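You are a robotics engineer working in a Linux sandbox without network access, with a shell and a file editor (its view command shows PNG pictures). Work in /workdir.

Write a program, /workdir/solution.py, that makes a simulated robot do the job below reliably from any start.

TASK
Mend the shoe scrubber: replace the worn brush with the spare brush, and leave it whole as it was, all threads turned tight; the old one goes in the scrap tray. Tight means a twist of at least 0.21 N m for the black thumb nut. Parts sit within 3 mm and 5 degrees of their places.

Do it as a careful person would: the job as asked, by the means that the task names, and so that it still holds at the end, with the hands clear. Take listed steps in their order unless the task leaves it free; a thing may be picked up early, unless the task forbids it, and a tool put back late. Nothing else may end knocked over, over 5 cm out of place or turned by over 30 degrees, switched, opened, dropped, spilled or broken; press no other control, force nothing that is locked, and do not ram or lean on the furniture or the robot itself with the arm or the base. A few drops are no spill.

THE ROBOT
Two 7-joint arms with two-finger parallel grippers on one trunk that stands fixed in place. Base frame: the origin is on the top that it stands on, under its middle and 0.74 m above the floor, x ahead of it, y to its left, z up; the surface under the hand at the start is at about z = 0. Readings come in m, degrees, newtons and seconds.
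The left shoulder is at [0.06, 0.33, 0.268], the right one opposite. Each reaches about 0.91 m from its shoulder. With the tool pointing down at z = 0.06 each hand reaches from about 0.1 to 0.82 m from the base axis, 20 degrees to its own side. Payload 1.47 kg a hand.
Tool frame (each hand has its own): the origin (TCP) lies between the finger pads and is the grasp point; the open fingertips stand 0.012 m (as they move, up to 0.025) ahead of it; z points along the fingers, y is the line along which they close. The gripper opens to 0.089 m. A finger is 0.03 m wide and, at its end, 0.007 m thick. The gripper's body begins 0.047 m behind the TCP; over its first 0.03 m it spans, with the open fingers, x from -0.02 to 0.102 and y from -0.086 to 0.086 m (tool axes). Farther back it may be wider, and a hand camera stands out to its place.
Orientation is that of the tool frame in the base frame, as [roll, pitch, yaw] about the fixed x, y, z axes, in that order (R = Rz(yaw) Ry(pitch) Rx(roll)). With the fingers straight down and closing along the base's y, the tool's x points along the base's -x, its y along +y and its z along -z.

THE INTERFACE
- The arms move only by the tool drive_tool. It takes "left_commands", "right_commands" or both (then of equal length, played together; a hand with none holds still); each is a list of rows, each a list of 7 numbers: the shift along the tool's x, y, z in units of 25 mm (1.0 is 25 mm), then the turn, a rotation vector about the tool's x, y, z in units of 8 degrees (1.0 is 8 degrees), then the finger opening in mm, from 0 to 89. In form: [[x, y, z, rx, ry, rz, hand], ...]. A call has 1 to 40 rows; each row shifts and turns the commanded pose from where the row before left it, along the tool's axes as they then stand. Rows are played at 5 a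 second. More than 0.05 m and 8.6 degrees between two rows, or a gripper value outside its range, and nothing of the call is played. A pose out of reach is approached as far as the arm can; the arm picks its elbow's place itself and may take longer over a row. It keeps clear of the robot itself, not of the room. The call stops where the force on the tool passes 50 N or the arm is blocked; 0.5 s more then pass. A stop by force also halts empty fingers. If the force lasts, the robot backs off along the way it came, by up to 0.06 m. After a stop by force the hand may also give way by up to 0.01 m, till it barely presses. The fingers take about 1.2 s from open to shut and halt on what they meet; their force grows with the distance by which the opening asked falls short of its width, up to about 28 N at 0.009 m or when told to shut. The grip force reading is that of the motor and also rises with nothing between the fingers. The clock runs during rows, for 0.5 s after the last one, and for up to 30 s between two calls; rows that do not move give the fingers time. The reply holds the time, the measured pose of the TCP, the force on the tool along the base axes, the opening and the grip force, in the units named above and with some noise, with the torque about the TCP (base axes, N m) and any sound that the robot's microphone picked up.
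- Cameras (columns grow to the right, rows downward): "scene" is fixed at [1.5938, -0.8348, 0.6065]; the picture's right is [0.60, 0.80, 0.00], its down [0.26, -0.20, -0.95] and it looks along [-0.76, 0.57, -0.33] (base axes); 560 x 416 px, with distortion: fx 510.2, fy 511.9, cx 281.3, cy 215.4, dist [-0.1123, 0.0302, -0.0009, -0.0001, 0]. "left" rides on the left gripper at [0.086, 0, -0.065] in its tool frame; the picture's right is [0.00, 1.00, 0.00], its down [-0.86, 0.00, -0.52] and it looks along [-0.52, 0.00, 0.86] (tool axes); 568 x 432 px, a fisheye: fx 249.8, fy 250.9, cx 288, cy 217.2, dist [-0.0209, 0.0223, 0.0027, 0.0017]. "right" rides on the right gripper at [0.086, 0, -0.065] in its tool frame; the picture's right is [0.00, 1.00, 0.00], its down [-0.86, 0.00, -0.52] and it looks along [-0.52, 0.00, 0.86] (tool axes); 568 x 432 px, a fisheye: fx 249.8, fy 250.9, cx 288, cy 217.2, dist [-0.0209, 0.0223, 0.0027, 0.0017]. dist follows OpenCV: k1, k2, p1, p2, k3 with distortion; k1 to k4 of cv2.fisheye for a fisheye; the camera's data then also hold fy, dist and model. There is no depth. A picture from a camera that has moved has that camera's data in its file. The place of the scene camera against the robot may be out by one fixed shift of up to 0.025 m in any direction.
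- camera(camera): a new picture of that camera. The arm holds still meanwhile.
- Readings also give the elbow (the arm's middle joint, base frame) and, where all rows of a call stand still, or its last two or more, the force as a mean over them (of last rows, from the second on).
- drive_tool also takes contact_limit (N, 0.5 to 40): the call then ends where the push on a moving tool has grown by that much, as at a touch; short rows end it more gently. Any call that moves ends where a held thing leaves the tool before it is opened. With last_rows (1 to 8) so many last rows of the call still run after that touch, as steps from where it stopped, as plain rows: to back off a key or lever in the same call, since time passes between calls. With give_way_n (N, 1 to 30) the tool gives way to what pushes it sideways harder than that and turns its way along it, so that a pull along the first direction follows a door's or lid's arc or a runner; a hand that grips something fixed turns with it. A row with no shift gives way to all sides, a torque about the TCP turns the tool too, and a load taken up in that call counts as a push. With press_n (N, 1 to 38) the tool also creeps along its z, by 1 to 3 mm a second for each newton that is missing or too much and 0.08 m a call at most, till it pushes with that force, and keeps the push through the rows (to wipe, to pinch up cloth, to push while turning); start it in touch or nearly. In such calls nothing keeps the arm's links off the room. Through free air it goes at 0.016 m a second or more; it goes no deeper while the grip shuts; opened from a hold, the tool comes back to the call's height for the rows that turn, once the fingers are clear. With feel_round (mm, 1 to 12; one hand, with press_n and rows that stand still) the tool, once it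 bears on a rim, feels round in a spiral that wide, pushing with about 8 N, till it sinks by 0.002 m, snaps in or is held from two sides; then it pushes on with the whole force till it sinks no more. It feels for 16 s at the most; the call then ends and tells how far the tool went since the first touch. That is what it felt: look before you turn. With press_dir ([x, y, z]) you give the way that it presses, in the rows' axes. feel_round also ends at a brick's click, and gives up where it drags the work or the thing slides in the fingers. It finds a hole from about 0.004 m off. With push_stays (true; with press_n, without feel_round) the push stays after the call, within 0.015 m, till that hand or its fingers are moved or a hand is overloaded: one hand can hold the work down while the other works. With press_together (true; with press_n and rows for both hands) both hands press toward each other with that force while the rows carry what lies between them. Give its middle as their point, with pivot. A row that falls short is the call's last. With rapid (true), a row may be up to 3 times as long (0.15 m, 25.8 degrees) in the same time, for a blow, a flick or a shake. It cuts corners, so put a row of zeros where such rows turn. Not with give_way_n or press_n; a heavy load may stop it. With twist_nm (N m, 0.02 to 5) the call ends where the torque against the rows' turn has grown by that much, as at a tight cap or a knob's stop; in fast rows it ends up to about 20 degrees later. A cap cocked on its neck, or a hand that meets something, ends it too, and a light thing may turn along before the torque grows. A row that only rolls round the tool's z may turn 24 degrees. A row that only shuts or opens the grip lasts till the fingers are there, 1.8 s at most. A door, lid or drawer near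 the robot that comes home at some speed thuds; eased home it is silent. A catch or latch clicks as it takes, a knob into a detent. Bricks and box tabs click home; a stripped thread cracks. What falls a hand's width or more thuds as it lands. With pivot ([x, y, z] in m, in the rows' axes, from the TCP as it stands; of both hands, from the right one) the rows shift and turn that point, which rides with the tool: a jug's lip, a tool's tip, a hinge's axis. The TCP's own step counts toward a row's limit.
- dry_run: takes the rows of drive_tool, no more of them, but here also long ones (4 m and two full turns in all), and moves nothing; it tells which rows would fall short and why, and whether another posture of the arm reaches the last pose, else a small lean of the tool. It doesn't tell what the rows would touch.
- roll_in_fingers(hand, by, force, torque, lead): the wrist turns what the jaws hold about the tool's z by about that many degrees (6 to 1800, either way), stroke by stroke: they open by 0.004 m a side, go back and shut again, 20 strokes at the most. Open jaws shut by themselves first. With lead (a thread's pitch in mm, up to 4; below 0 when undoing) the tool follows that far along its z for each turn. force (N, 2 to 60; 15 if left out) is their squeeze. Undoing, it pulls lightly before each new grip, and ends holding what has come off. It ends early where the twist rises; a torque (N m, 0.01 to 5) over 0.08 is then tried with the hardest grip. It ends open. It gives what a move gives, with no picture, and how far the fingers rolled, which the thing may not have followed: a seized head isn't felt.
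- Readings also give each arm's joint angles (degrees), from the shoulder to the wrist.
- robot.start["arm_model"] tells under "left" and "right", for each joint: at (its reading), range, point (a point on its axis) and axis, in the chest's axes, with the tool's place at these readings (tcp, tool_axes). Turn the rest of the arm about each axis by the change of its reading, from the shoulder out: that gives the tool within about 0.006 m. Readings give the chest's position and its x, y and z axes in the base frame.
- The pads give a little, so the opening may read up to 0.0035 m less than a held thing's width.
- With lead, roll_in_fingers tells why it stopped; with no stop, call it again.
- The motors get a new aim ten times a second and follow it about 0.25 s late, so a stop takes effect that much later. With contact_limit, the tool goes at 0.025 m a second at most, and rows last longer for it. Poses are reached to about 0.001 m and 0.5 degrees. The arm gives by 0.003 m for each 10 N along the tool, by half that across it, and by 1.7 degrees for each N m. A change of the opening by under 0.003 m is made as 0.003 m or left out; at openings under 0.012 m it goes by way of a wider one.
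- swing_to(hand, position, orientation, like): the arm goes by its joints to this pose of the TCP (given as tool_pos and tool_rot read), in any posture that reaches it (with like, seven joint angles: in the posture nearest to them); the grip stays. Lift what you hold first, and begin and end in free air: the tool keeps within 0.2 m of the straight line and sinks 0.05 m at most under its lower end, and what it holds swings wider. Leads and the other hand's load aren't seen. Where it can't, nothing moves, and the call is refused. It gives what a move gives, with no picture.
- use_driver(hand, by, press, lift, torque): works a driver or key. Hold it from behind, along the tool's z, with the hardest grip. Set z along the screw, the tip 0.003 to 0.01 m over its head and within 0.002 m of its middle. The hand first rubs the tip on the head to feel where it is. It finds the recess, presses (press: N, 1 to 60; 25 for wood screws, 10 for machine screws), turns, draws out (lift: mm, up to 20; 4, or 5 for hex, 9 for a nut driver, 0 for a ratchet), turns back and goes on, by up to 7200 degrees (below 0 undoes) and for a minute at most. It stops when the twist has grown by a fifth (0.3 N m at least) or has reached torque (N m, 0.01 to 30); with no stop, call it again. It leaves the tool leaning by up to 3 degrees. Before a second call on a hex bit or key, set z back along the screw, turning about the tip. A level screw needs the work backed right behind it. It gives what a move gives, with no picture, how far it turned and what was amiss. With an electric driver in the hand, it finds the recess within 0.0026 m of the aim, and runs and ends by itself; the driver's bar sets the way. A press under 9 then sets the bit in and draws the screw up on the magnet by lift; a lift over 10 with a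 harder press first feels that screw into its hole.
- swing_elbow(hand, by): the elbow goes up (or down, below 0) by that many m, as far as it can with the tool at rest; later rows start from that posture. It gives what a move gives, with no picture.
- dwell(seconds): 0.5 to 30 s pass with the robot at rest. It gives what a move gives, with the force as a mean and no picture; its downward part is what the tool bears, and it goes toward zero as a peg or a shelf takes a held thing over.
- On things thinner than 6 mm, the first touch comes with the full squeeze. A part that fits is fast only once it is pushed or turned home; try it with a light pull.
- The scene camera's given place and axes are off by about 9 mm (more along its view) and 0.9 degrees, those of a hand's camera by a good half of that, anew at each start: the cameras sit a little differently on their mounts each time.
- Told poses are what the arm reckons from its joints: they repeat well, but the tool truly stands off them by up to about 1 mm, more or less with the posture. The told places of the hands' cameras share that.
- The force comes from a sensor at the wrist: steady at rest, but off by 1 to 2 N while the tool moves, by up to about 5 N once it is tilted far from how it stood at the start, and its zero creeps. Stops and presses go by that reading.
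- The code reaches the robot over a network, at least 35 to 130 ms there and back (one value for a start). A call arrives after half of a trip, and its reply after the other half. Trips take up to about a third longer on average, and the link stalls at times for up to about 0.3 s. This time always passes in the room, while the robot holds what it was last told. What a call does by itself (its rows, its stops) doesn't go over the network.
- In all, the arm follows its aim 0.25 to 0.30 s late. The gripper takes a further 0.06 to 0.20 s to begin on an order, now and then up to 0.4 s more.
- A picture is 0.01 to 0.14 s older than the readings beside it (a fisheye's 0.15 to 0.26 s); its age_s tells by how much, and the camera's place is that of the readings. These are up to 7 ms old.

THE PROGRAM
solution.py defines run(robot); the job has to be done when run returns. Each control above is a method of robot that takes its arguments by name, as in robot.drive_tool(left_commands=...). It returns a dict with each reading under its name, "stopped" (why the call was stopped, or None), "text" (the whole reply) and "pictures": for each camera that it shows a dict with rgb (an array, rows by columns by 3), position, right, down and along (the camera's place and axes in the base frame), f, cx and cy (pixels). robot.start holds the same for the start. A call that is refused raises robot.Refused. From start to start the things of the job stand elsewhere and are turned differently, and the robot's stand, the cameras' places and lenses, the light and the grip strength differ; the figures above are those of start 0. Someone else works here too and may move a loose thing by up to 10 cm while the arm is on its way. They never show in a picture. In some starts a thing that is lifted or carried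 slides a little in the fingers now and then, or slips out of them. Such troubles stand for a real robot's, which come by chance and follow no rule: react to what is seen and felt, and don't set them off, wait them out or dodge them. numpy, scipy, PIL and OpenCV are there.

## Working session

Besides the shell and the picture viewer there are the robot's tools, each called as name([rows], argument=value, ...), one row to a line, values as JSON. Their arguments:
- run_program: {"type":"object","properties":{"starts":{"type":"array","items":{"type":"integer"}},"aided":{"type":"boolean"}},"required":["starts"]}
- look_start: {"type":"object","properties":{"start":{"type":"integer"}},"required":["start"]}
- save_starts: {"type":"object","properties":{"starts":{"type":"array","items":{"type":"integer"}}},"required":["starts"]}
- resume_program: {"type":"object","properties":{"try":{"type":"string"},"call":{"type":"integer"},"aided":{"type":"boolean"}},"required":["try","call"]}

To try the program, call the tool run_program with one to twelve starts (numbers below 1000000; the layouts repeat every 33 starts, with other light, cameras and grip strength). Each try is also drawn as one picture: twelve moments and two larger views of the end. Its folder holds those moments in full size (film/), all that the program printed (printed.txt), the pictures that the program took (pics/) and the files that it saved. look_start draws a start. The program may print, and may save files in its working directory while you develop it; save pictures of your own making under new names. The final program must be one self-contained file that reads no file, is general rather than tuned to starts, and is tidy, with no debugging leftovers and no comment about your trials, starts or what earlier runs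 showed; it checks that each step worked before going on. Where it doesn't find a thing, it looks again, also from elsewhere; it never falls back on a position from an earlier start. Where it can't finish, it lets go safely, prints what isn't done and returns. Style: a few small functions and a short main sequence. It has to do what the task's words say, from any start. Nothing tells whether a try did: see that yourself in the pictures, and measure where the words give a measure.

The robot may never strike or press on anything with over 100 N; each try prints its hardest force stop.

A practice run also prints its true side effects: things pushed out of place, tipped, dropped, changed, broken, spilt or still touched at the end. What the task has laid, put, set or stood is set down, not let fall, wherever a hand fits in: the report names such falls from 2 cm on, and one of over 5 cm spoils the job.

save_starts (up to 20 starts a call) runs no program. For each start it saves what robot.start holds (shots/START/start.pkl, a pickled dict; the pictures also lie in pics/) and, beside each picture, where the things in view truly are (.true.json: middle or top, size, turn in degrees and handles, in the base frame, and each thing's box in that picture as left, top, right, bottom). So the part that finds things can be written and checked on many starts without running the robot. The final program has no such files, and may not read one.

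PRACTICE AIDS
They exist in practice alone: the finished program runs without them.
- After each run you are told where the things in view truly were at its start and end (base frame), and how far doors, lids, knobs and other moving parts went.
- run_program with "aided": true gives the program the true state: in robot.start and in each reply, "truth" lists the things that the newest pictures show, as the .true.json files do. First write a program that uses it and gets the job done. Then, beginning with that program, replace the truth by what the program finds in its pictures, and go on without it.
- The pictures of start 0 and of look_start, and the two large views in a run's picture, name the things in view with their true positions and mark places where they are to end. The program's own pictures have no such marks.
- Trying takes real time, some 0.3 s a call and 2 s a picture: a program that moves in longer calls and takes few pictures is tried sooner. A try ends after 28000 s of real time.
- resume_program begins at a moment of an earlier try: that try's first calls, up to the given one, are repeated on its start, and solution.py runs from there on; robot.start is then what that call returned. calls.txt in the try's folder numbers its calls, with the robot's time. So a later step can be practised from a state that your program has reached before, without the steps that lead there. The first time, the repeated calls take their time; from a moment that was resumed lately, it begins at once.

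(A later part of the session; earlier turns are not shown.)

```bash
cd /workdir/src; cat d_job.py
```

```text
# ---------------------------------------------------------------- the bench

TABLE = frame(0.5, 0.1)
LOOKOUTS = [(0.36, 0.36), (0.36, -0.22), (0.3, 0.1), (0.55, -0.2), (0.35, 0.6), (0.3, -0.4)]    # left and right by turns


class Bench:
    """What is where on the table, and how the hands get about over it."""

    def __init__(self, robot):
        self.hands = [Hand(robot, 'left', 1), Hand(robot, 'right', -1)]
        self.lookouts = [(self.hands[k % 2], frame(*place)) for k, place in enumerate(LOOKOUTS)]
        self.nuts = [make_nut(yaw) for yaw in (0, 180)]
        self.side_brushes = [make_side_brush(yaw) for yaw in (0, 180)]
        self.worn, self.spare = make_sole_brush('worn brush', 'brown'), make_sole_brush('spare brush', 'yellow')
        self.spare.level = False
        self.scrubber = Thing('scrubber', BASE)
        self.scrubber.parts = [*self.nuts, *self.side_brushes, self.worn]
        self.tray, self.leaflet = Thing('scrap tray', TRAY), Thing('leaflet', LEAFLET, (0,))
        self.stand = Thing('robot', STAND)
        self.stand.pose = np.eye(4)
        self.grid = floor_grid(TABLE[:2, 3], 0.6, 0.01)
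        self.bare = None    # the cells of the grid where the table top is seen

    def things(self, but=()):
        """All that stands on the table by itself."""
        skipped = [*but, *self.scrubber.parts, *(hand.load for hand in self.hands)]
        return [thing for thing in (self.stand, self.leaflet, self.scrubber, self.tray, self.worn, self.spare,
                                    *self.nuts, *self.side_brushes) if thing.pose is not None and thing not in skipped]

    def holder(self, part):
        return self.scrubber if part in self.scrubber.parts else part

    def pose_of(self, part):
        return self.scrubber.pose @ part.seat if part in self.scrubber.parts else part.pose

    def host(self, part):
        return self.tray if part is self.worn else self.scrubber

    def places(self, part):
        """The poses at which a part may end."""
        if part is self.worn:
            return [self.tray.pose @ frame(x, y, 0.004, turn)
                    for x in (0, -0.018, 0.018) for y in (0, -0.016, 0.016) for turn in part.turns]
        return [self.scrubber.pose @ part.seat @ frame(yaw=turn) for turn in part.turns]

    def hand_with(self, part):
        return next((hand for hand in self.hands if hand.load is part), None)

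    def gaps(self, poses, balls, but=()):
        """For each ball that rides on the tool, its least gap to the things round it at any of the poses."""
        middles = np.array([moved(pose, balls[:, :3]) for pose in poses])
        return np.min([distance(moved(inv(thing.pose), middles), thing.solids) for thing in self.things(but)],
                      axis=(0, 1)) - balls[:, 3]

    def effort(self, hand, pose, width=0.06, but=()):
        """How awkward and how cramped a pose is; infinite if the hand cannot come down to it."""
        strain, balls = hand.strain(pose), hand_balls(width)
        heights = moved(pose, balls[:, :3])[:, 2] - balls[:, 3]
        if strain == np.inf or heights.min() < -0.005:
            return np.inf
        gaps = self.gaps([pose, raised(pose, 0.03), at_height(pose, max(HOVER, pose[2, 3]))], balls, but)
        if gaps[:-8].min() < 0:
            return np.inf
        return strain + (max(0.03 - gaps.min(), 0) / 0.012) ** 2 + 4000 * np.r_[0.003 - gaps, 0.001 - heights].clip(0).sum()

    def travel(self, hand, goal):
        """Fly to a pose in free air, no higher than needed, with the other hand out of the way."""
        for other in self.hands:
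            if other is not hand and apart(other.pose, other.home) > 0.02:
                other.go_home()
        if not hand.load and abs(hand.reading('joint angles')[4]) > 65:
            hand.go_home()
        if not self.fly(hand, goal):
            hand.go_home()
            if not self.fly(hand, goal):
                raise Mishap(f'the {hand.name} hand did not get where it was sent')

    def fly(self, hand, goal):
        hand.rise()
        balls = hand_balls()
        if hand.load:
            balls = np.r_[balls, np.pad(moved(hand.held, hand.load.skin[::3]), ((0, 0), (0, 1)))]
        for height in (0, 0.27, HIGH):
            if self.gaps([at_height(pose, max(pose[2, 3], height)) for pose in hand.path(goal)], balls).min() > 0.025:
                break
        hand.rise(height)
        hand.cruise(at_height(goal, max(goal[2, 3], height)))
        if height > goal[2, 3]:
            hand.move(goal)
        return norm(change(hand.pose, goal) / [1, 1, 1, 5, 5, 5]) < 0.02

    def look_round(self, hand, place, height, lean=0.0):
        """Three views from over a place, each facing another way."""
        views = []
        for wind in np.array([1, 0, -1]) * np.copysign(110, hand.wind(hand.pose)):
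            poses = [hand.wound(hand.vantage(place, z), wind, lean) for z in np.arange(height, HIGH + 0.05, 0.04)]
            self.travel(hand, next((pose for pose in poses if self.gaps([pose], hand_balls()).min() > 0.02), poses[-1]))
            views.append(hand.look())
        return views

    def vacant(self, thing, pose):
        """Whether a thing could be at a pose: on the table, and not inside another thing."""
        if not isinstance(thing, Part):
            return True
        inside = self.gaps([pose], np.pad(core(thing.solids[0]), ((0, 0), (0, 1))), but=[thing, self.tray]) == 0
        return pose[0, 3] > 0.03 and inside.mean() < 0.2

    def candidates(self, views, thing, near, radius, stance=np.eye(4)):
        """Likely poses of a thing in a stance, with their scores."""
        found = search(views, colour_marks(placed(thing.solids, stance)), thing.turns, near, radius)
        return [(score, pose @ stance) for score, pose in found if self.vacant(thing, pose @ stance)]

    def guesses(self, views, part, near, radius, height):
        """Poses from which to begin fitting a part that may lie in any way on something of that height."""
        return [part.pose] + [pose for stance in part.stances
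                              for _, guess in self.candidates(views, part, near, radius, raised(stance, height))[:3]
                              for pose in part.variations(guess)]

    def footing(self, part, pose):
        """How far a part at this pose is from resting, on the table in one of its stances or on another thing."""
        heights, *resting = (np.sort(moved(at, part.skin)[:, 2]) for at in (pose, *part.stances))
        gaps = self.gaps([pose], np.pad(part.skin, ((0, 0), (0, 1))), but=[part, self.stand, self.leaflet])
        return min(np.abs(resting - heights).mean(1).min(), gaps.min() - min(heights[0], 0))

    def survey(self):
        """Find the scrubber, the spare, the tray, the leaflet and the bare table, from more places if need be."""
        views = []
        for hand in self.hands:
            hand.go_home()
        for first in range(0, len(self.lookouts), 2):
            for hand, place in self.lookouts[first:first + 2]:
                views += self.look_round(hand, place, HIGH + 0.03, lean=-15)
                found = search(views[-3:], leaflet_marks(), self.leaflet.turns, TABLE, 0.6, 0.008)
                if self.leaflet.pose is None and found and found[0][0] > 0.68:
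                    self.leaflet.pose = found[0][1]
            for thing, least in ((self.scrubber, 0.25), (self.tray, 0.4), (self.spare, 0.4)):
                found = self.candidates(views, thing, TABLE, 0.6)
                thing.pose = found[0][1] if found and found[0][0] > least else None
            missing = [thing.name for thing in (self.scrubber, self.tray, self.spare) if thing.pose is None]
            if not missing and self.leaflet.pose is not None:
                break
        if missing:
            raise Trouble(f'the {" and the ".join(missing)} cannot be found')
        self.bare = (colour_map(views, 'pale', self.grid)[0] > 0.6) & (self.grid[..., 0] > 0.08)

    def calibrate(self, hand):
        """Learn how the camera sits on the hand from three views of the scrubber."""
        if apart(frame(*hand.vantage(self.scrubber.pose, HOVER)), self.scrubber.pose) < 0.11:
            views = self.look_round(hand, self.scrubber.pose, HOVER)
            found = self.candidates(views, self.scrubber, self.scrubber.pose, 0.13)
            if found:
                self.scrubber.pose = found[0][1]
            pose, share = fit(views, self.scrubber.solids, self.scrubber.pose, FLAT, calibrate=True)
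            if share < 0.5:
                hand.mount = np.eye(4)
                raise Mishap('the views of the scrubber do not agree')
            self.scrubber.pose, hand.calibrated = pose, True

    def sight(self, views, thing, place, radius):
        """Find a thing afresh in the views, within some way of a place. Tells whether it is there."""
        near = frame(*place[:2, 3], 0, heading(thing.pose))
        for view, other in product(views, self.things(but=[thing]) if isinstance(thing, Part) else []):
            view.explain(other)
        if thing.level:
            fits = (fit(views, thing.solids, at_height(guess, thing.pose[2, 3]), FLAT)
                    for _, guess in self.candidates(views, thing, near, radius)[:3])
            least = 0.6 if isinstance(thing, Part) else 0.4
            found = next((pose for pose, share in fits if share > least and self.vacant(thing, pose)), None)
        else:
            found = self.sight_fallen(views, thing, near, radius)
        thing.pose = thing.pose if found is None else found
        return found is not None

    def sight_fallen(self, views, part, near, radius):
        """The pose of a part that may lie in any way, judged by its edges, its colours and its footing; or None."""
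        best, found = 1.2, None
        for height in np.arange(0.003, 0.1, 0.015):
            for guess in self.guesses(views, part, near, radius, height):
                pose, share = fit(views, part.solids, guess, ASKEW)
                if share > 0.58 and self.vacant(part, pose):
                    rating = share + resemblance(views, part.solids, pose) - 30 * self.footing(part, pose)
                    best, found = (rating, pose) if rating > best else (best, found)
            if best > 1.55:
                break
        return found

    def locate(self, hand, thing):
        """Measure where a thing is from over it; if it is gone, look for it from higher up and from elsewhere."""
        if thing.level and self.sight([hand.look()], thing, thing.pose, 0.12):
            return
        thing.level = not isinstance(thing, Part)
        last = thing.pose
        if self.inspect(hand, thing, 0.2) and (apart(last, thing.pose) < 0.1 or self.inspect(self.nearest_hand(thing), thing)):
            return
        for looker, place in [(hand, last), *self.lookouts]:
            seen = self.sight(self.look_round(looker, place, HIGH), thing, place, 0.3)
            if seen and self.inspect(self.nearest_hand(thing), thing):
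                return
        raise Trouble(f'the {thing.name} cannot be found')

    def inspect(self, hand, thing, radius=0.05):
        """Find a thing from three sides, close over the place where it is thought to be. Tells whether it is there."""
        found = self.sight(self.look_round(hand, thing.pose, HOVER + thing.pose[2, 3] / 2), thing, thing.pose, radius)
        if found and tilt(thing.pose) < 4 and abs(thing.pose[2, 3]) < 0.003:
            thing.pose, thing.level = frame(*thing.pose[:2, 3], 0, heading(thing.pose)), True
        return found

    def confirm(self, view, thing):
        """Refine a thing's pose from close by."""
        pose, share = fit([view], thing.solids, thing.pose, FLAT, FINE)
        if share > 0.3:
            thing.pose = pose
        elif thing.level or resemblance([view], thing.solids[:1], thing.pose) < 0.5:
            thing.level = not isinstance(thing, Part)
            raise Mishap(f'the {thing.name} has been moved')

    def nearest_hand(self, part):
        return min((hand for hand in self.hands if hand.calibrated),
                   key=lambda hand: apart(frame(*hand.vantage(part.pose, HOVER)), part.pose) + apart(hand.pose, part.pose) / 20)

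    def parking_places(self, hand):
        """Poses on clear table for the hand's load, each after its cost, the nearest and roomiest first."""
        part, clear = hand.load, self.bare.copy()
        for thing in self.things():
            clear &= distance(moved(inv(thing.pose), self.grid + [0, 0, 0.012]), thing.solids) > 0.009
        room = ndimage.distance_transform_edt(np.pad(clear, 1))[1:-1, 1:-1] * 0.01
        stance = part.resting(hand.grasp.tipped)
        jaws = moved(inv(hand.held), np.array([[0, side * (hand.width / 2 + 0.02), 0] for side in (1, -1)]))
        footprint = np.r_[moved(stance, np.r_[jaws, part.skin]), part.skin]
        reach = norm(self.grid[..., :2] - hand.shoulder[:2], axis=-1)
        way = norm(self.grid[..., :2] - hand.pose[:2, 3], axis=-1)
        places = []
        for yaw in range(0, 360, 15):
            shifts = np.round(moved(frame(yaw=yaw), footprint)[:, :2] / 0.01).astype(int)
            least = np.min([np.roll(room, -shift, (0, 1)) for shift in np.unique(shifts, axis=0)], axis=0)
            cost = way / 0.1 + (0.05 - least).clip(0) / (0.003 if hand.grasp.makeshift else 0.01) + ((reach - 0.42) / 0.2) ** 2
            cost[(least < 0.02) | (reach < 0.24) | (reach > 0.64)] = np.inf
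            for i, j in np.argwhere((cost == ndimage.minimum_filter(cost, 5)) & (cost < np.inf)):
                pose = frame(*self.grid[i, j], yaw) @ stance
                tool = raised(pose @ inv(hand.held), 0.004)
                effort = max(self.effort(hand, at, hand.width + 0.012) for at in (tool, slipped_out(tool)))
                places.append((cost[i, j] + effort, pose))
        return sorted((place for place in places if place[0] < np.inf), key=lambda place: place[0])

    def best_place(self, hand, part, grasp):
        """The effort of putting a part into the handiest of its places with this grasp, and that place's number."""
        if grasp.makeshift:
            return np.inf, None
        return min((self.effort(hand, place @ grasp.pose, but=[part, self.host(part)]) + 0.02 * number, number)
                   for number, place in enumerate(self.places(part)))

    def best_grasp(self, part, pose):
        """The easiest way to take a part at a pose: its effort, the hand, the grasp, and whether it reaches the part's place."""
        seated, options = part in self.scrubber.parts, [(np.inf, None, None, False)]
        for hand, grasp in product(self.hands, part.grasps):
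            allowed = not seated if grasp.makeshift else hand.calibrated and tilt(pose) < 20
            if allowed and tilt(pose @ grasp.pose) > (179 if seated else 128):
                taking = self.effort(hand, pose @ grasp.pose, grasp.width + 0.019, but=[self.holder(part)])
                if taking < np.inf:
                    leaving = self.best_place(hand, part, grasp)[0]
                    detour = 40 + 0.1 * (180 - tilt(grasp.pose)) + 0.3 * tilt(grasp.tipped) + 100 * abs(grasp.pose[0, 3])
                    options.append((taking + min(leaving, detour), hand, grasp, leaving < np.inf))
        return min(options, key=lambda option: option[0])


# ---------------------------------------------------------------- the steps of the job

def check_load(hand, view):
    """Measure how the load sits in the fingers."""
    pose, share = fit([view], hand.load.solids, view.tool @ hand.gripped, SLIDE, in_hand=True)
    if share > 0.3:
        hand.held = inv(view.tool) @ pose


def approach(bench, part):
    """Choose a hand and a grasp, and bring the open fingers to just over the part. Returns those two."""
    holder = bench.holder(part)
    if not holder.level:
        bench.locate(bench.nearest_hand(part), part)
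    _, hand, grasp, _ = bench.best_grasp(part, bench.pose_of(part))
    if hand is None:
        raise Trouble(f'no hand can get at the {part.name}')
    hand.opening = grasp.width + 0.019
    hand.setbacks.append(bench.pose_of(part) @ grasp.pose)
    planned = drawn_back(bench.pose_of(part) @ grasp.pose, 0.045)
    bench.travel(hand, at_height(planned, HOVER))
    if holder.level:
        bench.locate(hand, holder)
    goal = drawn_back(bench.pose_of(part) @ grasp.pose, 0.045)
    if apart(goal, planned) > 0.04 or norm(change(planned, goal)[3:]) > 0.3:
        raise Mishap(f'the {part.name} has been moved')
    bench.travel(hand, at_height(goal, HOVER))
    if hand.creep(goal):
        raise Mishap(f'something is in the way over the {part.name}')
    bench.confirm(hand.look(), holder)
    return hand, grasp


def take(bench, part):
    """Grip a part, free it and lift it. Returns the hand that has it."""
    hand, grasp = approach(bench, part)
    seated = part in bench.scrubber.parts
    goal = bench.pose_of(part) @ grasp.pose
    hand.move(drawn_back(goal, 0.045))
    if hand.creep(goal, 5):
        hand.move(drawn_back(hand.pose, 0.002))
    short = hand.pose[2, 3] - goal[2, 3]
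    if short < 0.008:
        hand.grip(grasp.width - 0.016)
    if short >= 0.008 or abs(hand.width - grasp.width) > (0.007 if grasp.makeshift else 0.004):
        hand.grip(grasp.width + 0.019)
        hand.move(drawn_back(hand.pose, 0.045))
        raise Mishap(f'the fingers did not get round the {part.name}')
    held = inv(drawn_back(goal, short)) @ bench.pose_of(part)
    if seated and part.threaded:
        unscrew(bench, hand, part)
    if seated:
        bench.scrubber.parts.remove(part)
    hand.load, hand.grasp, hand.gripped, hand.held = part, grasp, held, held
    start = hand.pose
    if hand.creep(raised(start, max(part.entry * seated, 0.02)), 15):
        hand.creep(start)
        hand.let_go()
        part.level = False
        raise Mishap(f'the {part.name} does not come away')
    hand.setbacks.pop()
    hand.rise()
    return hand


def set_down(bench, hand, pose):
    """Lower the load till it rests at a pose, and let go of it."""
    part, makeshift = hand.load, hand.grasp.makeshift
    hand.setbacks.append(pose @ inv(hand.held))
    bench.travel(hand, at_height(pose @ inv(hand.held), HOVER))
    check_load(hand, hand.look())
    goal = pose @ inv(hand.held)
    hand.move(at_height(goal, HOVER))
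    doubt = 0.02 if makeshift else 0.007
    touched = hand.creep(raised(goal, doubt), 5) or hand.creep(raised(goal, -doubt), 4, speed=0.008)
    if not touched or hand.pose[2, 3] > goal[2, 3] + doubt:
        bench.bare &= norm(bench.grid - pose[:3, 3], axis=-1) > 0.05
        raise Mishap(f'the {part.name} found no footing')
    hand.setbacks.pop()
    hand.let_go()
    part.pose, part.level = pose, not makeshift


def park(bench, hand):
    """Put the load on clear table, where it is easily taken again and brought to its place."""
    part, least, best = hand.load, np.inf, None
    for cost, pose in bench.parking_places(hand)[:80]:
        if cost > least - 4:
            break
        upright = frame(*pose[:2, 3], 0, np.degrees(np.arctan2(pose[1, 0], pose[0, 0])))
        effort, _, _, reaches = bench.best_grasp(part, upright)
        if reaches and cost + effort < least:
            least, best = cost + effort, pose
    if best is None:
        raise Trouble(f'there is no room to put the {part.name} down')
    set_down(bench, hand, best)
    bench.locate(hand, part)


def bring(bench, part):
    """Carry a part to over its place, changing the grip on the way if need be. Returns the hand and the place's number."""
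    for _ in range(TRIES):
        hand = bench.hand_with(part) or take(bench, part)
        effort, choice = bench.best_place(hand, part, hand.grasp)
        if effort == np.inf:
            park(bench, hand)
            continue
        planned = at_height(bench.places(part)[choice] @ inv(hand.held), HOVER)
        aside = 0.12 if bench.host(part) is bench.tray else 0       # the load would hide the tray
        bench.travel(hand, min((planned @ frame(y=y) for y in (aside, -aside)), key=lambda pose: bench.effort(hand, pose)))
        bench.locate(hand, bench.host(part))
        goal = bench.places(part)[choice] @ inv(hand.held)
        if apart(goal, planned) < 0.02 and abs(wrap(heading(goal) - heading(planned))) < 10:
            bench.travel(hand, at_height(goal, HOVER))
            return hand, choice
    raise Trouble(f'the {part.name} cannot be brought to its place')


def stroke_range(bench, hand):
    """The wrist's turns between which the hand can swing round a nut without meeting anything."""
    ends = []
    for way in (-1, 1):
        wind = np.clip(hand.wind(hand.pose), -141, 141)
        while abs(wind) < 141 or wind * way < 0:
            further = np.clip(wind + 12 * way, -141, 141)
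            if bench.gaps([hand.wound(hand.pose[:3, 3], further)], hand_balls(), [bench.scrubber]).min() < 0.012:
                break
            wind = further
        ends.append(wind)
    return ends


def swing_back(hand, nut, wind):
    """Open the fingers round a nut on its stud and turn the wrist to where the next stroke begins."""
    centring = hand.yield_step()
    hand.grip(NUT_WIDTH + 0.011)
    hand.spin(wind - hand.wind(hand.pose), nut.seat[2, 3] + 0.028 - hand.pose[2, 3], centring)


def regrip(bench, hand, nut):
    """Shut the fingers on a nut that should be on its stud."""
    hand.grip(NUT_WIDTH - 0.012)
    if abs(hand.width - NUT_WIDTH) > 0.004:
        hand.grip(NUT_WIDTH + 0.019)
        bench.scrubber.parts.remove(nut)
        nut.pose, nut.level, nut.seat[2, 3] = frame(*hand.pose[:2, 3]), False, THREAD_TOP
        raise Mishap('a thumb nut has come off its stud')


def unscrew(bench, hand, nut):
    """Undo a gripped nut, stroke by stroke, till a light pull lifts it off its stud."""
    first, last = stroke_range(bench, hand)
    for _ in range(int(12 * 360 / (last - first + 20))):
        angle = max(last - hand.wind(hand.pose), 0)
        hand.twist(angle)
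        nut.seat[2, 3] = min(nut.seat[2, 3] + LEAD * angle / 360, THREAD_TOP)
        if nut.seat[2, 3] == THREAD_TOP and not hand.creep(raised(hand.pose, 0.008), 4, speed=0.005):
            return
        swing_back(hand, nut, first)
        regrip(bench, hand, nut)
    raise Trouble('a thumb nut does not come off')


def tighten(hand, room, slack):
    """Turn a gripped nut on in small steps, by `room` degrees at most. Tells whether it bears the full twist."""
    twists = []
    for _ in range(int(room / 4)):
        hand.twist(-4, row=8)
        twists.append(hand.reading('torque')[2] - slack)
        if len(twists) >= 3 and np.mean(twists[-3:]) >= TIGHT:
            return True
        if len(twists) >= 12 and np.mean(twists[-8:]) < 0.05:
            break
    return False


def screw_on(bench, hand, nut):
    """Run a nut down its stud, slowly towards the end, and tighten it."""
    last, first = stroke_range(bench, hand)
    for _ in range(int(12 * 360 / (first - last + 20))):
        start = hand.wind(hand.pose)
        met = hand.twist(min(last - start, 0), row=ROLL if nut.seat[2, 3] > NUT_SEAT + 1.2 * LEAD else 8, twist_nm=0.1)
        nut.seat[2, 3] = max(nut.seat[2, 3] + LEAD * (hand.wind(hand.pose) - start) / 360, NUT_SEAT)
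        swing_back(hand, nut, first)
        slack = hand.reading('torque')[2]
        regrip(bench, hand, nut)
        if met and tighten(hand, first - last, slack):
            nut.seat[2, 3] = NUT_SEAT
            hand.grip(NUT_WIDTH + 0.014)
            return hand.rise()
    hand.grip(NUT_WIDTH + 0.014)
    raise Mishap('a thumb nut does not get tight')


def line_up(bench, hand, choice, height):
    """Hold the load true over its seat, judged by one picture of both. Returns the tool's pose when it is home."""
    for _ in range(3):
        goal = bench.places(hand.load)[choice] @ inv(hand.held)
        if hand.creep(raised(goal, height)):
            raise Mishap(f'something is in the way of the {hand.load.name}')
        view = hand.look()
        check_load(hand, view)
        bench.confirm(view, bench.scrubber)
        goal = bench.places(hand.load)[choice] @ inv(hand.held)
        if apart(goal, hand.pose) < 0.0007 and norm(change(hand.pose, goal)[3:]) < 0.012:
            break
    return goal


def slide_home(hand, seat):
    """Lower the load on to its pins or stud, feeling for the hole if it lands beside it. Tells whether it is home."""
    goal = seat
    for tries_left in (2, 1, 0):
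        if not hand.creep(raised(goal, 0.004), 7, speed=0.015):
            hand.creep(raised(goal, -0.004), 7, speed=0.006)
        short = hand.pose[2, 3] - goal[2, 3]
        if short < 0.0027 or not tries_left:
            return short < 0.0027
        if short > 0.6 * hand.load.entry:
            hand.drive([STILL] * 2, press_n=8, feel_round=4)
        else:
            hand.drive([STILL] * 8, press_n=12)
        goal = at_height(hand.pose, goal[2, 3])
        if apart(goal, seat) > 0.006:
            return False


def take_off(bench, part):
    """Take a part off the scrubber and stand it on the table."""
    for _ in range(TRIES):
        park(bench, bench.hand_with(part) or take(bench, part))
        if part.level:
            return
    raise Trouble(f'the {part.name} does not stay upright')


def scrap(bench, part):
    hand, choice = bring(bench, part)
    set_down(bench, hand, bench.places(part)[choice])
    bench.locate(hand, bench.tray)
    bench.locate(hand, part)
    if not in_tray(bench, part):
        raise Mishap(f'the {part.name} is not in the scrap tray')


def in_tray(bench, part):
    ends = moved(inv(bench.tray.pose) @ part.pose, np.array([[-0.08, 0, 0], [0.08, 0, 0]]))
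    return distance(ends, TRAY).max() < 0.004


def put_on(bench, part):
    hand, choice = bring(bench, part)
    check_load(hand, hand.look())
    height = 0.035 if part is bench.spare else STUD_TOP + 0.008 - part.seat[2, 3]
    if not slide_home(hand, line_up(bench, hand, choice, height)):
        hand.creep(raised(hand.pose, height + 0.01), 15)
        park(bench, hand)
        part.level = False
        raise Mishap(f'the {part.name} did not go home')
    bench.scrubber.parts.append(part)
    if part.threaded:
        hand.load = None
        screw_on(bench, hand, part)
    else:
        hand.let_go()


def persist(step, bench, subject):
    """Do a step of the job, beginning it anew from what is then to be seen whenever it goes wrong."""
    for tries_left in reversed(range(TRIES)):
        try:
            return step(bench, subject)
        except Mishap as mishap:
            if not tries_left:
                raise
            print(f'Trying again: {mishap}.')


def withdraw(bench):
    """Put down whatever is still held, and take the hands away."""
    for hand in bench.hands:
        try:
            if hand.load:
                hand.rise()
                places = [pose for _, pose in bench.parking_places(hand)] + [at_height(hand.pose @ hand.held, 0)]
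                set_down(bench, hand, places[0])
        except (Trouble, hand.robot.Refused):
            if hand.load:
                hand.let_go()
        hand.grip(0.08)
        hand.go_home()


def run(robot):
    bench = Bench(robot)
    steps = [*((take_off, part, f'taking off a {part.name}') for part in bench.nuts + bench.side_brushes),
             (scrap, bench.worn, 'putting the worn brush in the scrap tray'),
             (put_on, bench.spare, 'fitting the spare brush'),
             *((put_on, part, f'putting back a {part.name}') for part in bench.side_brushes + bench.nuts)]
    try:
        bench.survey()
        for hand in reversed(bench.hands):
            persist(Bench.calibrate, bench, hand)
        while steps:
            persist(steps[0][0], bench, steps[0][1])
            steps.pop(0)
        print('The scrubber is mended.')
    except (Trouble, robot.Refused) as trouble:
        print(f'Stopped: {trouble}. Not done: {", ".join(step[2] for step in steps)}.')
    withdraw(bench)
```

```bash
cd /workdir/src; cat b_vision.py; cat p14.py; cat z_debug.py; cat ../dev/why.py
```

```text
# ---------------------------------------------------------------- seeing

def ramp(values, zero, one):
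    return np.clip((values - zero) / (one - zero), 0, 1)


def sample(image, pixels):
    """The image's values at a 2-D array of pixel positions."""
    return cv2.remap(image, pixels.astype(np.float32), None, cv2.INTER_LINEAR)


def table_white(picture):
    """The logarithm of the table's colour, as that camera shows it."""
    levels = np.log(picture['rgb'][:330].reshape(-1, 3) + 6.0)
    tint = levels - levels[:, 1:2]
    grey = (norm(tint, axis=1) < 0.2) & (levels[:, 1] > 4.4)
    grey &= norm(tint - np.median(tint[grey], axis=0), axis=1) < 0.06
    return np.median(levels[grey], axis=0).astype(np.float32)


def sort_colours(rgb, white):
    """How surely each pixel has each of the colours that matter here."""
    levels = np.log(cv2.GaussianBlur(rgb, (0, 0), 0.6) + 6) - white
    light = levels[..., 1]
    warm, blue = levels[..., 0] - light, levels[..., 2] - light
    tint = np.hypot(warm, blue)
    green = ramp(warm, -0.06, -0.2)
    edges = cv2.dilate(ramp(np.hypot(*np.gradient(light)), 0.015, 0.04), np.ones((5, 5)))
    return dict(green=green, moss=np.maximum(green, ramp(light, -0.6, -1) * ramp(warm, 0.06, 0)),
                red=ramp(warm, 0.45, 0.7), brass=ramp(blue, -0.2, -0.4) * ramp(warm, 0, 0.08),
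                wood=ramp(warm, 0.06, 0.14) * ramp(warm, 0.6, 0.45) * ramp(blue, -0.1, -0.2) * ramp(blue, -0.95, -0.7),
                yellow=ramp(-blue - 1.5 * warm, 0.05, 0.2) * ramp(warm, 0, 0.08) * ramp(light, -0.1, -0.4),
                black=ramp(light, -0.25, -0.9) * ramp(tint, 0.25, 0.15),
                brown=ramp(light, -0.7, -1.2) * ramp(warm, -0.08, 0) * ramp(tint, 0.6, 0.4),
                pale=ramp(tint, 0.17, 0.1) * ramp(light, -0.85, -0.6), steel=1 - cv2.GaussianBlur(edges, (0, 0), 2))


class View:
    """One picture of a hand camera."""

    def __init__(self, hand, picture):
        self.hand, self.picture, self.tool = hand, picture, hand.pose
        self.told = frame(*picture['position'])
        self.told[:3, :3] = Rotation.from_matrix(np.c_[picture['right'], picture['down'], picture['along']]).as_matrix()
        self.rgb = cv2.GaussianBlur(picture['rgb'].astype(np.float32), (0, 0), 0.6)
        self.colours = sort_colours(self.rgb, hand.white)
        self.unexplained = {colour: shown.copy() for colour, shown in self.colours.items()}
        self.past_fingers = np.zeros(self.rgb.shape[:2], np.float32)
        cv2.circle(self.past_fingers, (round(picture['cx']), round(picture['cy'])), 268, 1, -1)
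        self.past_fingers[:4], self.past_fingers[-4:] = 0, 0
        self.blank(self.past_fingers, fingers(hand.width), self.tool, 0)
        self.past_load = self.past_fingers.copy()
        if hand.load:
            self.blank(self.past_load, hand.load.solids, self.tool @ hand.held, 0.004)

    @property
    def camera(self):
        return self.told @ self.hand.mount

    def pixels(self, points, pose=np.eye(4), camera=None):
        x, y, z = np.moveaxis(moved(inv(self.camera if camera is None else camera) @ pose, points), -1, 0)
        radius = np.hypot(x, y) + 1e-12
        angle = np.arctan2(radius, z)
        scale = angle * np.polyval([*self.picture['dist'][::-1], 1], np.minimum(angle, 1.6) ** 2) / radius
        return np.stack([self.picture['f'] * scale * x + self.picture['cx'],
                         self.picture['fy'] * scale * y + self.picture['cy']], -1)

    def blank(self, mask, solids, pose, margin):
        for solid in solids:
            corners = self.pixels(lattice(solid.low - margin, solid.high + margin, (5, 5, 5)), pose)
            cv2.fillConvexPoly(mask, cv2.convexHull(corners.round().astype(np.int32)), 0)

    def explain(self, thing):
        """Keep the colours of a thing whose place is known from drawing a search for another."""
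        for solid in thing.solids:
            if solid.colour not in (None, 'any', 'steel'):
                self.blank(self.unexplained[solid.colour.replace('green', 'moss')], [solid], thing.pose, 0.001)


def colour_map(views, colour, points):
    """How surely a 2-D array of points has a colour, near and steep views counting most; and which are seen at all."""
    total, weights = 0, 1e-9
    for view in views:
        pixels, ray = view.pixels(points), view.camera[:3, 3] - points
        weight = sample(view.past_load, pixels) * ray[..., 2].clip(0) ** 2 / norm(ray, axis=-1) ** 4
        total, weights = total + weight * sample(view.unexplained[colour], pixels), weights + weight
    return (total / weights).astype(np.float32), weights > 1e-3


def floor_grid(middle, radius, cell):
    count = 2 * round(radius / cell) + 1
    corner = np.array([count // 2 * cell, count // 2 * cell, 0])
    return lattice(np.r_[middle, 0] - corner, np.r_[middle, 0] + corner, (count, count, 1)).reshape(count, count, 3)


def search(views, marks, turns, near, radius, cell=0.005):
    """Upright poses round a given one at which the marks suit the pictures, best first, with scores up to 1."""
    pad = int(max(norm(point[:2]) for point, _, _ in marks) / cell) + 1
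    grid = floor_grid(near[:2, 3], radius + pad * cell, cell)
    size = len(grid) - 2 * pad
    layers = {}
    for point, colour, _ in marks:
        key = colour, round(point[2], 2)
        if key not in layers:
            shown, seen = colour_map(views, colour, grid + [0, 0, point[2]])
            layers[key] = np.where(seen, shown, np.float32(0.3))
    yaws = heading(near) + (np.arange(-180, 180, 4 * len(turns)) / len(turns) if len(turns) <= 2 else np.zeros(1))
    scores = np.zeros((len(yaws), size, size), np.float32)
    for score, yaw in zip(scores, yaws):
        shifts = np.round(moved(frame(yaw=yaw), np.array([mark[0] for mark in marks])) / cell).astype(int) + pad
        for (point, colour, weight), (i, j, _) in zip(marks, shifts):
            score += weight * layers[colour, round(point[2], 2)][i:i + size, j:j + size]
    best = scores.max(0)
    peaks = np.argwhere((best == ndimage.maximum_filter(best, 9)) & (best > 0.15))
    found = [(best[i, j], frame(*grid[i + pad, j + pad], yaws[scores[:, i, j].argmax()])) for i, j in peaks]
    return sorted(found, key=lambda candidate: -candidate[0])


def resemblance(views, solids, pose):
    """How far the solids show their colours where they should be seen, judged by the one that does so least."""
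    shares = []
    for solid in (solid for solid in solids if solid.colour not in (None, 'any', 'steel')):
        shown, seen, points = 0.0, 0.0, core(solid)
        for view in views:
            covered = hidden(points, (inv(pose) @ view.camera)[:3, 3], [s for s in solids if s is not solid])
            pixels = view.pixels(points, pose)[None]
            weight = sample(view.past_load, pixels)[0] * ~covered
            shown, seen = shown + sample(view.colours[solid.colour], pixels)[0] @ weight, seen + weight.sum()
        shares += [shown / seen] if seen > 20 else []
    return min(shares, default=0.5)


def rims(solid, eye):
    """The level edges where a solid turns away from the eye: points, outward directions and directions along them."""
    flat, normals = outline(solid, 0.004)
    side_seen = (((eye[:2] - flat) * normals).sum(1) > 0) & (not solid.hole)
    for z, way in ((solid.low[2], -1), (solid.high[2], 1)):
        seen = side_seen != (way * (eye[2] - z) > 0)
        outward = np.c_[-normals, np.zeros(len(flat))] if solid.hole else np.c_[normals, np.full(len(flat), way)]
        yield np.c_[flat, np.full(len(flat), z)][seen], outward[seen], np.cross(outward[seen], [0, 0, 1])


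def flanks(solid, eye):
    """The same for the two edges that run up its sides."""
    corners = lattice(solid.low[:2] + solid.corner, solid.high[:2] - solid.corner, (2, 2))
    rays = (corners - eye[:2]) / norm(corners - eye[:2], axis=1, keepdims=True)
    heights = np.arange(solid.low[2] + 0.002, solid.high[2] - 0.001, 0.003)[:, None]
    for aside in (rays[:, ::-1] * [-1, 1], rays[:, ::-1] * [1, -1]):
        outer = np.argmax(rays @ aside.mean(0))
        points = np.r_[corners[outer] + solid.corner * aside[outer], 0] + heights * [0, 0, 1]
        yield points, np.tile([*aside[outer], 0], (len(points), 1)), np.tile([0, 0, 1], (len(points), 1))


def silhouette(solids, eye, upright):
    """The solids' edges that the eye sees against a background, with the colours inside them."""
    edges = []
    for solid in (solid for solid in solids if solid.colour not in (None, 'moss')):
        for points, outward, along in [*rims(solid, eye), *(() if upright else flanks(solid, eye))]:
            outside = points + 0.001 * outward * [1, 1, 0] * (-1 if solid.hole else 1)
            outside[:, 2] += np.copysign(0.0005, eye[2] - points[:, 2])
            seen = ~hidden(outside, eye, [s for s in solids if s is not solid])
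            edges.append((points[seen], outward[seen], along[seen], np.full(seen.sum(), solid.colour)))
    return [np.concatenate(column) for column in zip(*edges)]


Edges = namedtuple('Edges', 'view points normals across pixels found blur')


def find_edges(view, solids, pose, reach, in_hand):
    """Look up to about `reach` pixels across each expected edge for a real one with the right colour inside it."""
    points, normals, along, colours = silhouette(solids, (inv(pose) @ view.camera)[:3, 3], tilt(pose) < 30)
    pixels = view.pixels(points, pose)
    shown = sample(view.past_fingers if in_hand else view.past_load, pixels[None])[0] > 0.99
    points, normals, along, colours, pixels = (column[shown] for column in (points, normals, along, colours, pixels))
    if not shown.any():
        return Edges(view, points, normals, pixels, pixels, np.zeros(0, bool), np.zeros(0))
    along = view.pixels(points + 1e-4 * along, pose) - pixels
    along /= norm(along, axis=1, keepdims=True)
    across = along[:, ::-1] * [1, -1]
    across *= np.sign(((view.pixels(points + 1e-4 * normals, pose) - pixels) * across).sum(1, keepdims=True))
    steps = np.arange(-reach - 3, reach + 3.01, 0.5)
    lines = pixels[:, None] + across[:, None] * steps[:, None]
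    profile = sum(sample(view.rgb, lines + k * along[:, None]) for k in (-1, 0, 1)) / 3
    slope = norm(profile[:, 2:] - profile[:, :-2], axis=2)[:, 5:-5]
    share = np.tile(-steps / 10, (len(lines), 1))
    for colour in set(colours) - {'any', 'steel'}:
        share[colours == colour] = sample(view.colours[colour], lines[colours == colour])
    contrast = np.maximum(share[:, :-12], share[:, 3:-9]) - np.minimum(share[:, 12:], share[:, 9:-3])
    steps = steps[6:-6]
    score = slope.clip(0, 40) * contrast.clip(0, 1) * np.exp(-0.5 * (steps / reach) ** 2)
    score = score[:, 1:-1] * (slope[:, 1:-1] >= slope[:, :-2]) * (slope[:, 1:-1] > slope[:, 2:])
    best = score.argmax(1) + 1
    before, peak, after = (slope[np.arange(len(best)), best + k] for k in (-1, 0, 1))
    offset = steps[best] + 0.25 * (before - after) / np.minimum(before - 2 * peak + after, -1e-6)
    ragged = np.isin(colours, BRISTLES) * 0.3 / norm(moved(pose, points) - view.camera[:3, 3], axis=1)
    return Edges(view, points, normals, across, pixels + across * offset.clip(-reach, reach)[:, None],
                 score.max(1) > 4, np.hypot(1, ragged))


BRISTLES = ('yellow', 'brown', 'moss')
FLAT = (0.03, 0.03, 0, 0, 0, 0.3)           # how far a fit may shift (m) and turn (radians) a thing along each axis
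ASKEW = (0.03, 0.03, 0.03, 0.2, 0.2, 0.3)
SLIDE = (0.005, 0.001, 0.005, 0.02, 0.05, 0.02)   # the same for a load, in the axes of the tool
CAMERA_PLAY = (0.004, 0.004, 0.008, 0.008, 0.008, 0.008)
ROUGH, FINE = (14, 10, 7, 5, 3, 2, 2), (5, 3, 2, 2)


def fit(views, solids, guess, play, reaches=ROUGH, in_hand=False, calibrate=False):
    """The pose near the guess that lays the solids' edges on the pictures', and the share of them that it explains.

    A load moves about the grasp point. With `calibrate`, the place of the camera on its hand is corrected too.
    """
    hand = views[0].hand
    mount = hand.mount
    play = np.r_[play, np.multiply(CAMERA_PLAY, calibrate)]
    free = np.diag(play)[:, play > 0]
    shift = np.zeros(free.shape[1])
    pivot = views[0].tool if in_hand else frame(*guess[:3, 3])

    def posed(trial):
        return pivot @ nudge((free @ trial)[:6]) @ inv(pivot) @ guess

    def misses(trial, edges):
        pose, camera = posed(trial), mount @ nudge((free @ trial)[6:])
        return np.concatenate([((e.view.pixels(e.points, pose, e.view.told @ camera) - e.pixels) * e.across).sum(1)
                               / e.blur for e in edges])

    for reach in reaches:
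        edges = [find_edges(view, solids, posed(shift), reach, in_hand) for view in views]
        found = np.concatenate([e.found for e in edges])
        if found.sum() < 6:
            return guess, 0.0
        miss = misses(shift, edges)
        slopes = np.array([(misses(shift + 1e-4 * axis, edges) - miss) / 1e-4 for axis in np.eye(len(shift))]).T
        step = np.zeros(len(shift))
        for _ in range(6):
            weighted = slopes.T * found / (1 + ((miss + slopes @ step) / (0.25 * reach)) ** 2)
            step = -np.linalg.solve(weighted @ slopes + reach * np.eye(len(shift)), weighted @ miss + reach * shift)
        shift = shift + step
        hand.mount = mount @ nudge((free @ shift)[6:])
    explained = found & (np.abs(miss + slopes @ step) < 1.2)
    lengthwise = np.abs(np.concatenate([e.normals for e in edges])[:, 0]) > 0.7
    shares = [explained[group].mean() for group in (lengthwise, ~lengthwise) if group.sum() >= 6]
    return posed(shift), min(shares, default=0.0)


# repeated drops over the stripped scrubber
import builtins
def print(*a,**k):
    if not str(a[0]).startswith("Trying"): builtins.print(*a,**k)
def _run(robot):
    bench=Bench(robot); bench.survey(); rng=np.random.default_rng(int(robot.start['pictures']['left']['rgb'].sum()))
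    for hand in reversed(bench.hands): persist(Bench.calibrate,bench,hand)
    for part in bench.nuts+bench.side_brushes: persist(take_off,bench,part)
    persist(scrap,bench,bench.worn)
    for kind,part,n in (('spare',bench.spare,3),('side',bench.side_brushes[0],3),('nut',bench.nuts[0],3)):
        try:
            for k in range(n):
                t0=robot.t
                hand,choice=persist(bring,bench,part)
                p=hand.pose; p[:2,3]+=rng.normal(0,.035 if k else .004,2); p[2,3]-=rng.uniform(0,.07) if kind=='spare' else 0
                if hand.strain(p)<np.inf: hand.move(p)
                tl=rng.uniform(0,12); ax=rng.uniform(0,6.28) if kind=='nut' else rng.choice([0,np.pi])
                p=hand.pose; hand.move(p@nudge(np.radians([0,0,0,tl*np.cos(ax),tl*np.sin(ax),0])))
                part.pose,part.level,hand.load=frame(*(hand.pose@hand.held)[:2,3]),False,None
                _log('DROP',kind,_show(hand.pose),'on scrubber at',_show(inv(bench.scrubber.pose)@part.pose))
                w=hand.opening; hand.grip(hand.width+.008); hand.drive([STILL]*3); hand.grip(w); hand.move(p)
                persist(take_off,bench,part)
                print('OK',kind,k,'%.0f s'%(robot.t-t0)); _log('RECOVERED')
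            if kind=='spare': persist(put_on,bench,part)
            if kind=='side': [persist(put_on,bench,q) for q in bench.side_brushes]
        except Trouble as e:
            print('FAILED',kind,k,e); _log('FAILED',e)
            break
    withdraw(bench)


# ======== debug wrapper
import sys, pickle, time, traceback
_run=run; _L=None; _shots=[]; _B=[None]; _truth=[[]]; _hook=[None]
def _show(T): return '(%.1f %.1f %.1f|%.1f %.1f %.1f)'%(*(T[:3,3]*1000),*Rotation.from_matrix(T[:3,:3]).as_euler('xyz',degrees=True))
def _log(*a): print(*a,file=_L); _L.flush()
def _tr(name):
    key={'thumb nut':'black thumb nut','side brush':'green side brush','scrubber':'shoe scrubber base','xx':'scrap'}.get(name,name)
    return [(t.get('centre'),t.get('yaw'),t.get('tilt')) for t in _truth[0] if t['name']==key]
class _R:
    def __init__(s,r): s.r=r; s.start=r.start; s.Refused=r.Refused; s.n=0; s.t=0
    def camera(s,camera):
        o=s.r.camera(camera=camera); s.n+=1
        if o.get('truth'): _truth[0]=o['truth']
        h=[h for h in _B[0].hands if h.name==camera][0]
        _shots.append(dict(tag=sys._getframe(2).f_code.co_name,cam=camera,pic=o['pictures'][camera],state={k:v for k,v in {**h.readings,**o}.items() if k!='pictures'},mount=h.mount.copy(),load=h.load and h.load.name,held=h.held))
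        _log('  #%d t%.0f look %d %s'%(s.n,s.t,len(_shots)-1,_shots[-1]['tag'])); return o
    def swing_to(s,**k):
        try: o=s.r.swing_to(**k)
        except s.Refused as e: _log('REFUSED',e,k); raise
        s.n+=1; s.t=o['clock']; h=k['hand']
        _log('  #%d t%.0f %s swing'%(s.n,s.t,h[0]),np.round(np.array(o[h+'_tool_pos'])*1000,1).tolist(),o[h+'_tool_rot'],'q',[round(x) for x in o[h+'_joint angles']],o['stopped']); return o
    def drive_tool(s,**k):
        h='left' if 'left_commands' in k else 'right'
        o=_hook[0](s,h,k) if _hook[0] else None
        if o is None: o=s.r.drive_tool(**k); s.n+=1
        s.t=o['clock']
        f=sys._getframe(2); names=[]
        while f and len(names)<3:
            if f.f_code.co_name not in('follow','move','w','travel'): names.append(f.f_code.co_name)
            f=f.f_back
        note=' | '.join(l for l in o['text'].split('\n') if l and not l.startswith(('left_','right_','chest','clock','stops so far')) and 'joints allow' not in l and not l.startswith('head pan'))
        _log('  #%d t%.0f %s %s n%d'%(s.n,s.t,h[0],'<'.join(names),len(k[h+'_commands'])),np.round(np.array(o[h+'_tool_pos'])*1000,1).tolist(),o[h+'_tool_rot'],'F',o[h+'_wrist_force'],'Tz',o[h+'_torque'][2],'w',o[h+'_gripper_width'],'q',[round(x) for x in o[h+'_joint angles']],note[:330])
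        return o
def _wrap(owner,name,after=None):
    fn=owner[name] if isinstance(owner,dict) else getattr(owner,name)
    def w(*a,**k):
        if after is None: _log('>>',name,[getattr(x,'name','') for x in a[1:3]])
        try: r=fn(*a,**k)
        except Trouble as e:
            if not getattr(e,'seen',0): _log('!!',name,repr(e)); e.seen=1
            raise
        if after: after(r,*a,**k)
        return r
    if isinstance(owner,dict): owner[name]=w
    else: setattr(owner,name,w)
_sights=[]
def _all(b): return [b.stand,b.leaflet,b.scrubber,b.tray,b.worn,b.spare,*b.nuts,*b.side_brushes]
def _state(b): return dict(poses=[t.pose for t in _all(b)],parts=[_all(b).index(p) for p in b.scrubber.parts],loads=[h.load and _all(b).index(h.load) for h in b.hands])
def run(robot):
    global _L
    _L=open('log.txt','w'); G=globals()
    for n in ('take','park','set_down','scrap','put_on','take_off','unscrew','screw_on','slide_home','withdraw'): _wrap(G,n)
    _wrap(G,'approach',lambda r,b,p:_log('   grasp',p.name,r[0].name,_show(r[1].pose),'regular' if not r[1].makeshift else 'tipped '+_show(r[1].tipped)))
    _wrap(Bench,'__init__',lambda r,b,*a:_B.__setitem__(0,b))
    _wrap(Bench,'survey',lambda r,b:_log('survey',[(t.name,_show(t.pose)) for t in b.things()]))
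    _wrap(Bench,'calibrate',lambda r,b,h:_log('mount',h.name,_show(h.mount)))
    _wrap(G,'fit',lambda r,v,s,g,p,*a,**k:p is ASKEW or _log('   fit',sys._getframe(2).f_code.co_name,len(v),_show(g),'->',_show(r[0]),'share %.2f'%r[1]))
    _wrap(G,'check_load',lambda r,h,v:_log('   held',_show(h.held),_tr(h.load.name)))
    _wrap(Bench,'sight',lambda r,b,v,t,pl,rad:(_log('   sight',t.name,r,_show(t.pose),_tr(t.name)),_sights.append(dict(last=len(_shots),n=len(v),name=t.name,place=pl,radius=rad,ok=r,level=t.level,pose=t.pose,truth=_tr(t.name),state=_state(b),index=_all(b).index(t)))))
    try: _run(_R(robot))
    except Exception: _log(traceback.format_exc()); print(traceback.format_exc()[-600:])
    finally:
        pickle.dump(_shots,open('shots.pkl','wb')); pickle.dump(_sights,open('sights.pkl','wb')); pickle.dump(getattr(_B[0],'bare',None),open('bare.pkl','wb'))
from sg import *
from collections import Counter
def why(b,t):
    out=[]
    for hand,g in product(b.hands,t.grasps):
        if not g.makeshift: continue
        p=t.pose@g.pose
        if tilt(p)<=128: continue
        B=hand_balls(g.width+0.019); low=(moved(p,B[:,:3])[:,2]-B[:,3]).min()
        gaps=b.gaps([p,at_height(p,HOVER)],B,[t])
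        if hand.strain(p)<np.inf: out.append((round(min(low+.001,gaps[:-8].min())*1000),hand.name[0],'lean %.0f low %.0f gap %.0f ball %d'%(180-tilt(p),low*1000,gaps[:-8].min()*1000,gaps[:-8].argmin())))
    return sorted(out,reverse=True)[:4]
if __name__=='__main__':
  for run in sys.argv[1:]:
    last={}
    for d,k,g in cases(run): last[g['name']]=(d,k,g)
    for d,k,g in last.values():
        b,t,views=setup(d,g)
        for h in b.hands: h.calibrated=True
        _,h,gr,ok=b.best_grasp(t,t.pose)
        if h is None: print(run,k,t.name,sh(t.pose),why(b,t))
```

```bash
cd /workdir; ls runs | grep 028; for s in 1 12; do echo == $s; grep -E "DROP|!!|sight|grasp|RECOV|FAILED" runs/028_start$s/log.txt | grep -v "sight scrubber" | tail -14 | cut -c1-190; done
```

```text
028_start1
028_start12
028_start20
028_start27
028_start9
== 1
   grasp side brush left (0.0 -22.0 54.0|180.0 0.0 -0.0) regular
   sight side brush True (220.4 511.0 0.0|0.0 0.0 75.2) [([0.238, 0.506, 0.031], 166.0, 0), ([0.308, 0.045, 0.052], -93.0, 0)]
   grasp side brush left (0.0 -22.0 54.0|180.0 0.0 180.0) regular
   sight side brush True (550.6 519.8 0.0|0.0 0.0 164.7) [([0.238, 0.506, 0.031], 166.0, 0), ([0.555, 0.538, 0.031], -105.0, 0)]
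   grasp worn brush left (15.0 0.0 27.0|180.0 0.0 180.0) regular
   sight scrap tray True (398.1 -159.7 0.0|0.0 0.0 59.2) [([0.398, -0.16, 0.018], -121.0, 0)]
   sight scrap tray True (399.1 -160.7 0.0|0.0 0.0 59.1) [([0.398, -0.16, 0.018], -121.0, 0)]
   sight worn brush True (399.3 -158.7 4.0|0.0 0.0 58.8) [([0.398, -0.16, 0.02], -121.0, 0)]
   sight spare brush True (363.7 416.6 11.8|2.2 -7.0 80.6) [([0.363, 0.414, 0.028], 81.0, 8)]
   grasp spare brush left (-15.0 0.0 27.0|180.0 0.0 -0.0) regular
DROP spare (323.0 149.3 183.8|172.2 -0.1 -93.5) on scrubber at (-0.4 -4.5 0.0|0.0 0.0 -86.6)
   sight spare brush True (320.0 132.5 15.1|-21.7 0.8 -92.2) [([0.325, 0.132, 0.03], -92.0, 24)]
!! approach Trouble('no hand can get at the spare brush')
FAILED no hand can get at the spare brush
== 12
   grasp side brush left (0.0 -22.0 54.0|180.0 0.0 180.0) regular
   sight side brush True (281.5 431.2 0.0|0.0 0.0 -89.9) [([0.195, 0.186, 0.052], 93.0, 0), ([0.263, 0.431, 0.031], 0.0, 0)]
   grasp side brush left (0.0 -22.0 54.0|180.0 0.0 -0.0) regular
   sight side brush True (489.1 529.6 0.0|0.0 0.0 90.0) [([0.509, 0.531, 0.031], -180.0, 0), ([0.263, 0.431, 0.031], 0.0, 0)]
   grasp worn brush left (-15.0 0.0 27.0|180.0 0.0 -0.0) regular
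   sight scrap tray True (368.5 -200.8 0.0|0.0 0.0 80.3) [([0.369, -0.199, 0.018], -100.0, 0)]
   sight scrap tray True (368.1 -199.8 0.0|0.0 0.0 81.1) [([0.369, -0.199, 0.018], -100.0, 0)]
   sight worn brush True (386.6 -185.4 4.0|0.0 0.0 -99.6) [([0.388, -0.185, 0.02], -100.0, 0)]
   sight spare brush True (370.7 504.9 10.9|-0.1 -6.7 -85.0) [([0.371, 0.507, 0.027], 95.0, 7)]
   grasp spare brush left (15.0 0.0 27.0|180.0 0.0 180.0) regular
DROP spare (201.4 108.8 134.1|172.2 0.2 -87.5) on scrubber at (3.2 -0.1 0.0|0.0 0.0 87.3)
   sight spare brush True (193.9 94.3 16.4|25.7 -0.3 -87.7) [([0.188, 0.094, 0.03], -88.0, 30)]
!! approach Trouble('no hand can get at the spare brush')
FAILED no hand can get at the spare brush
```

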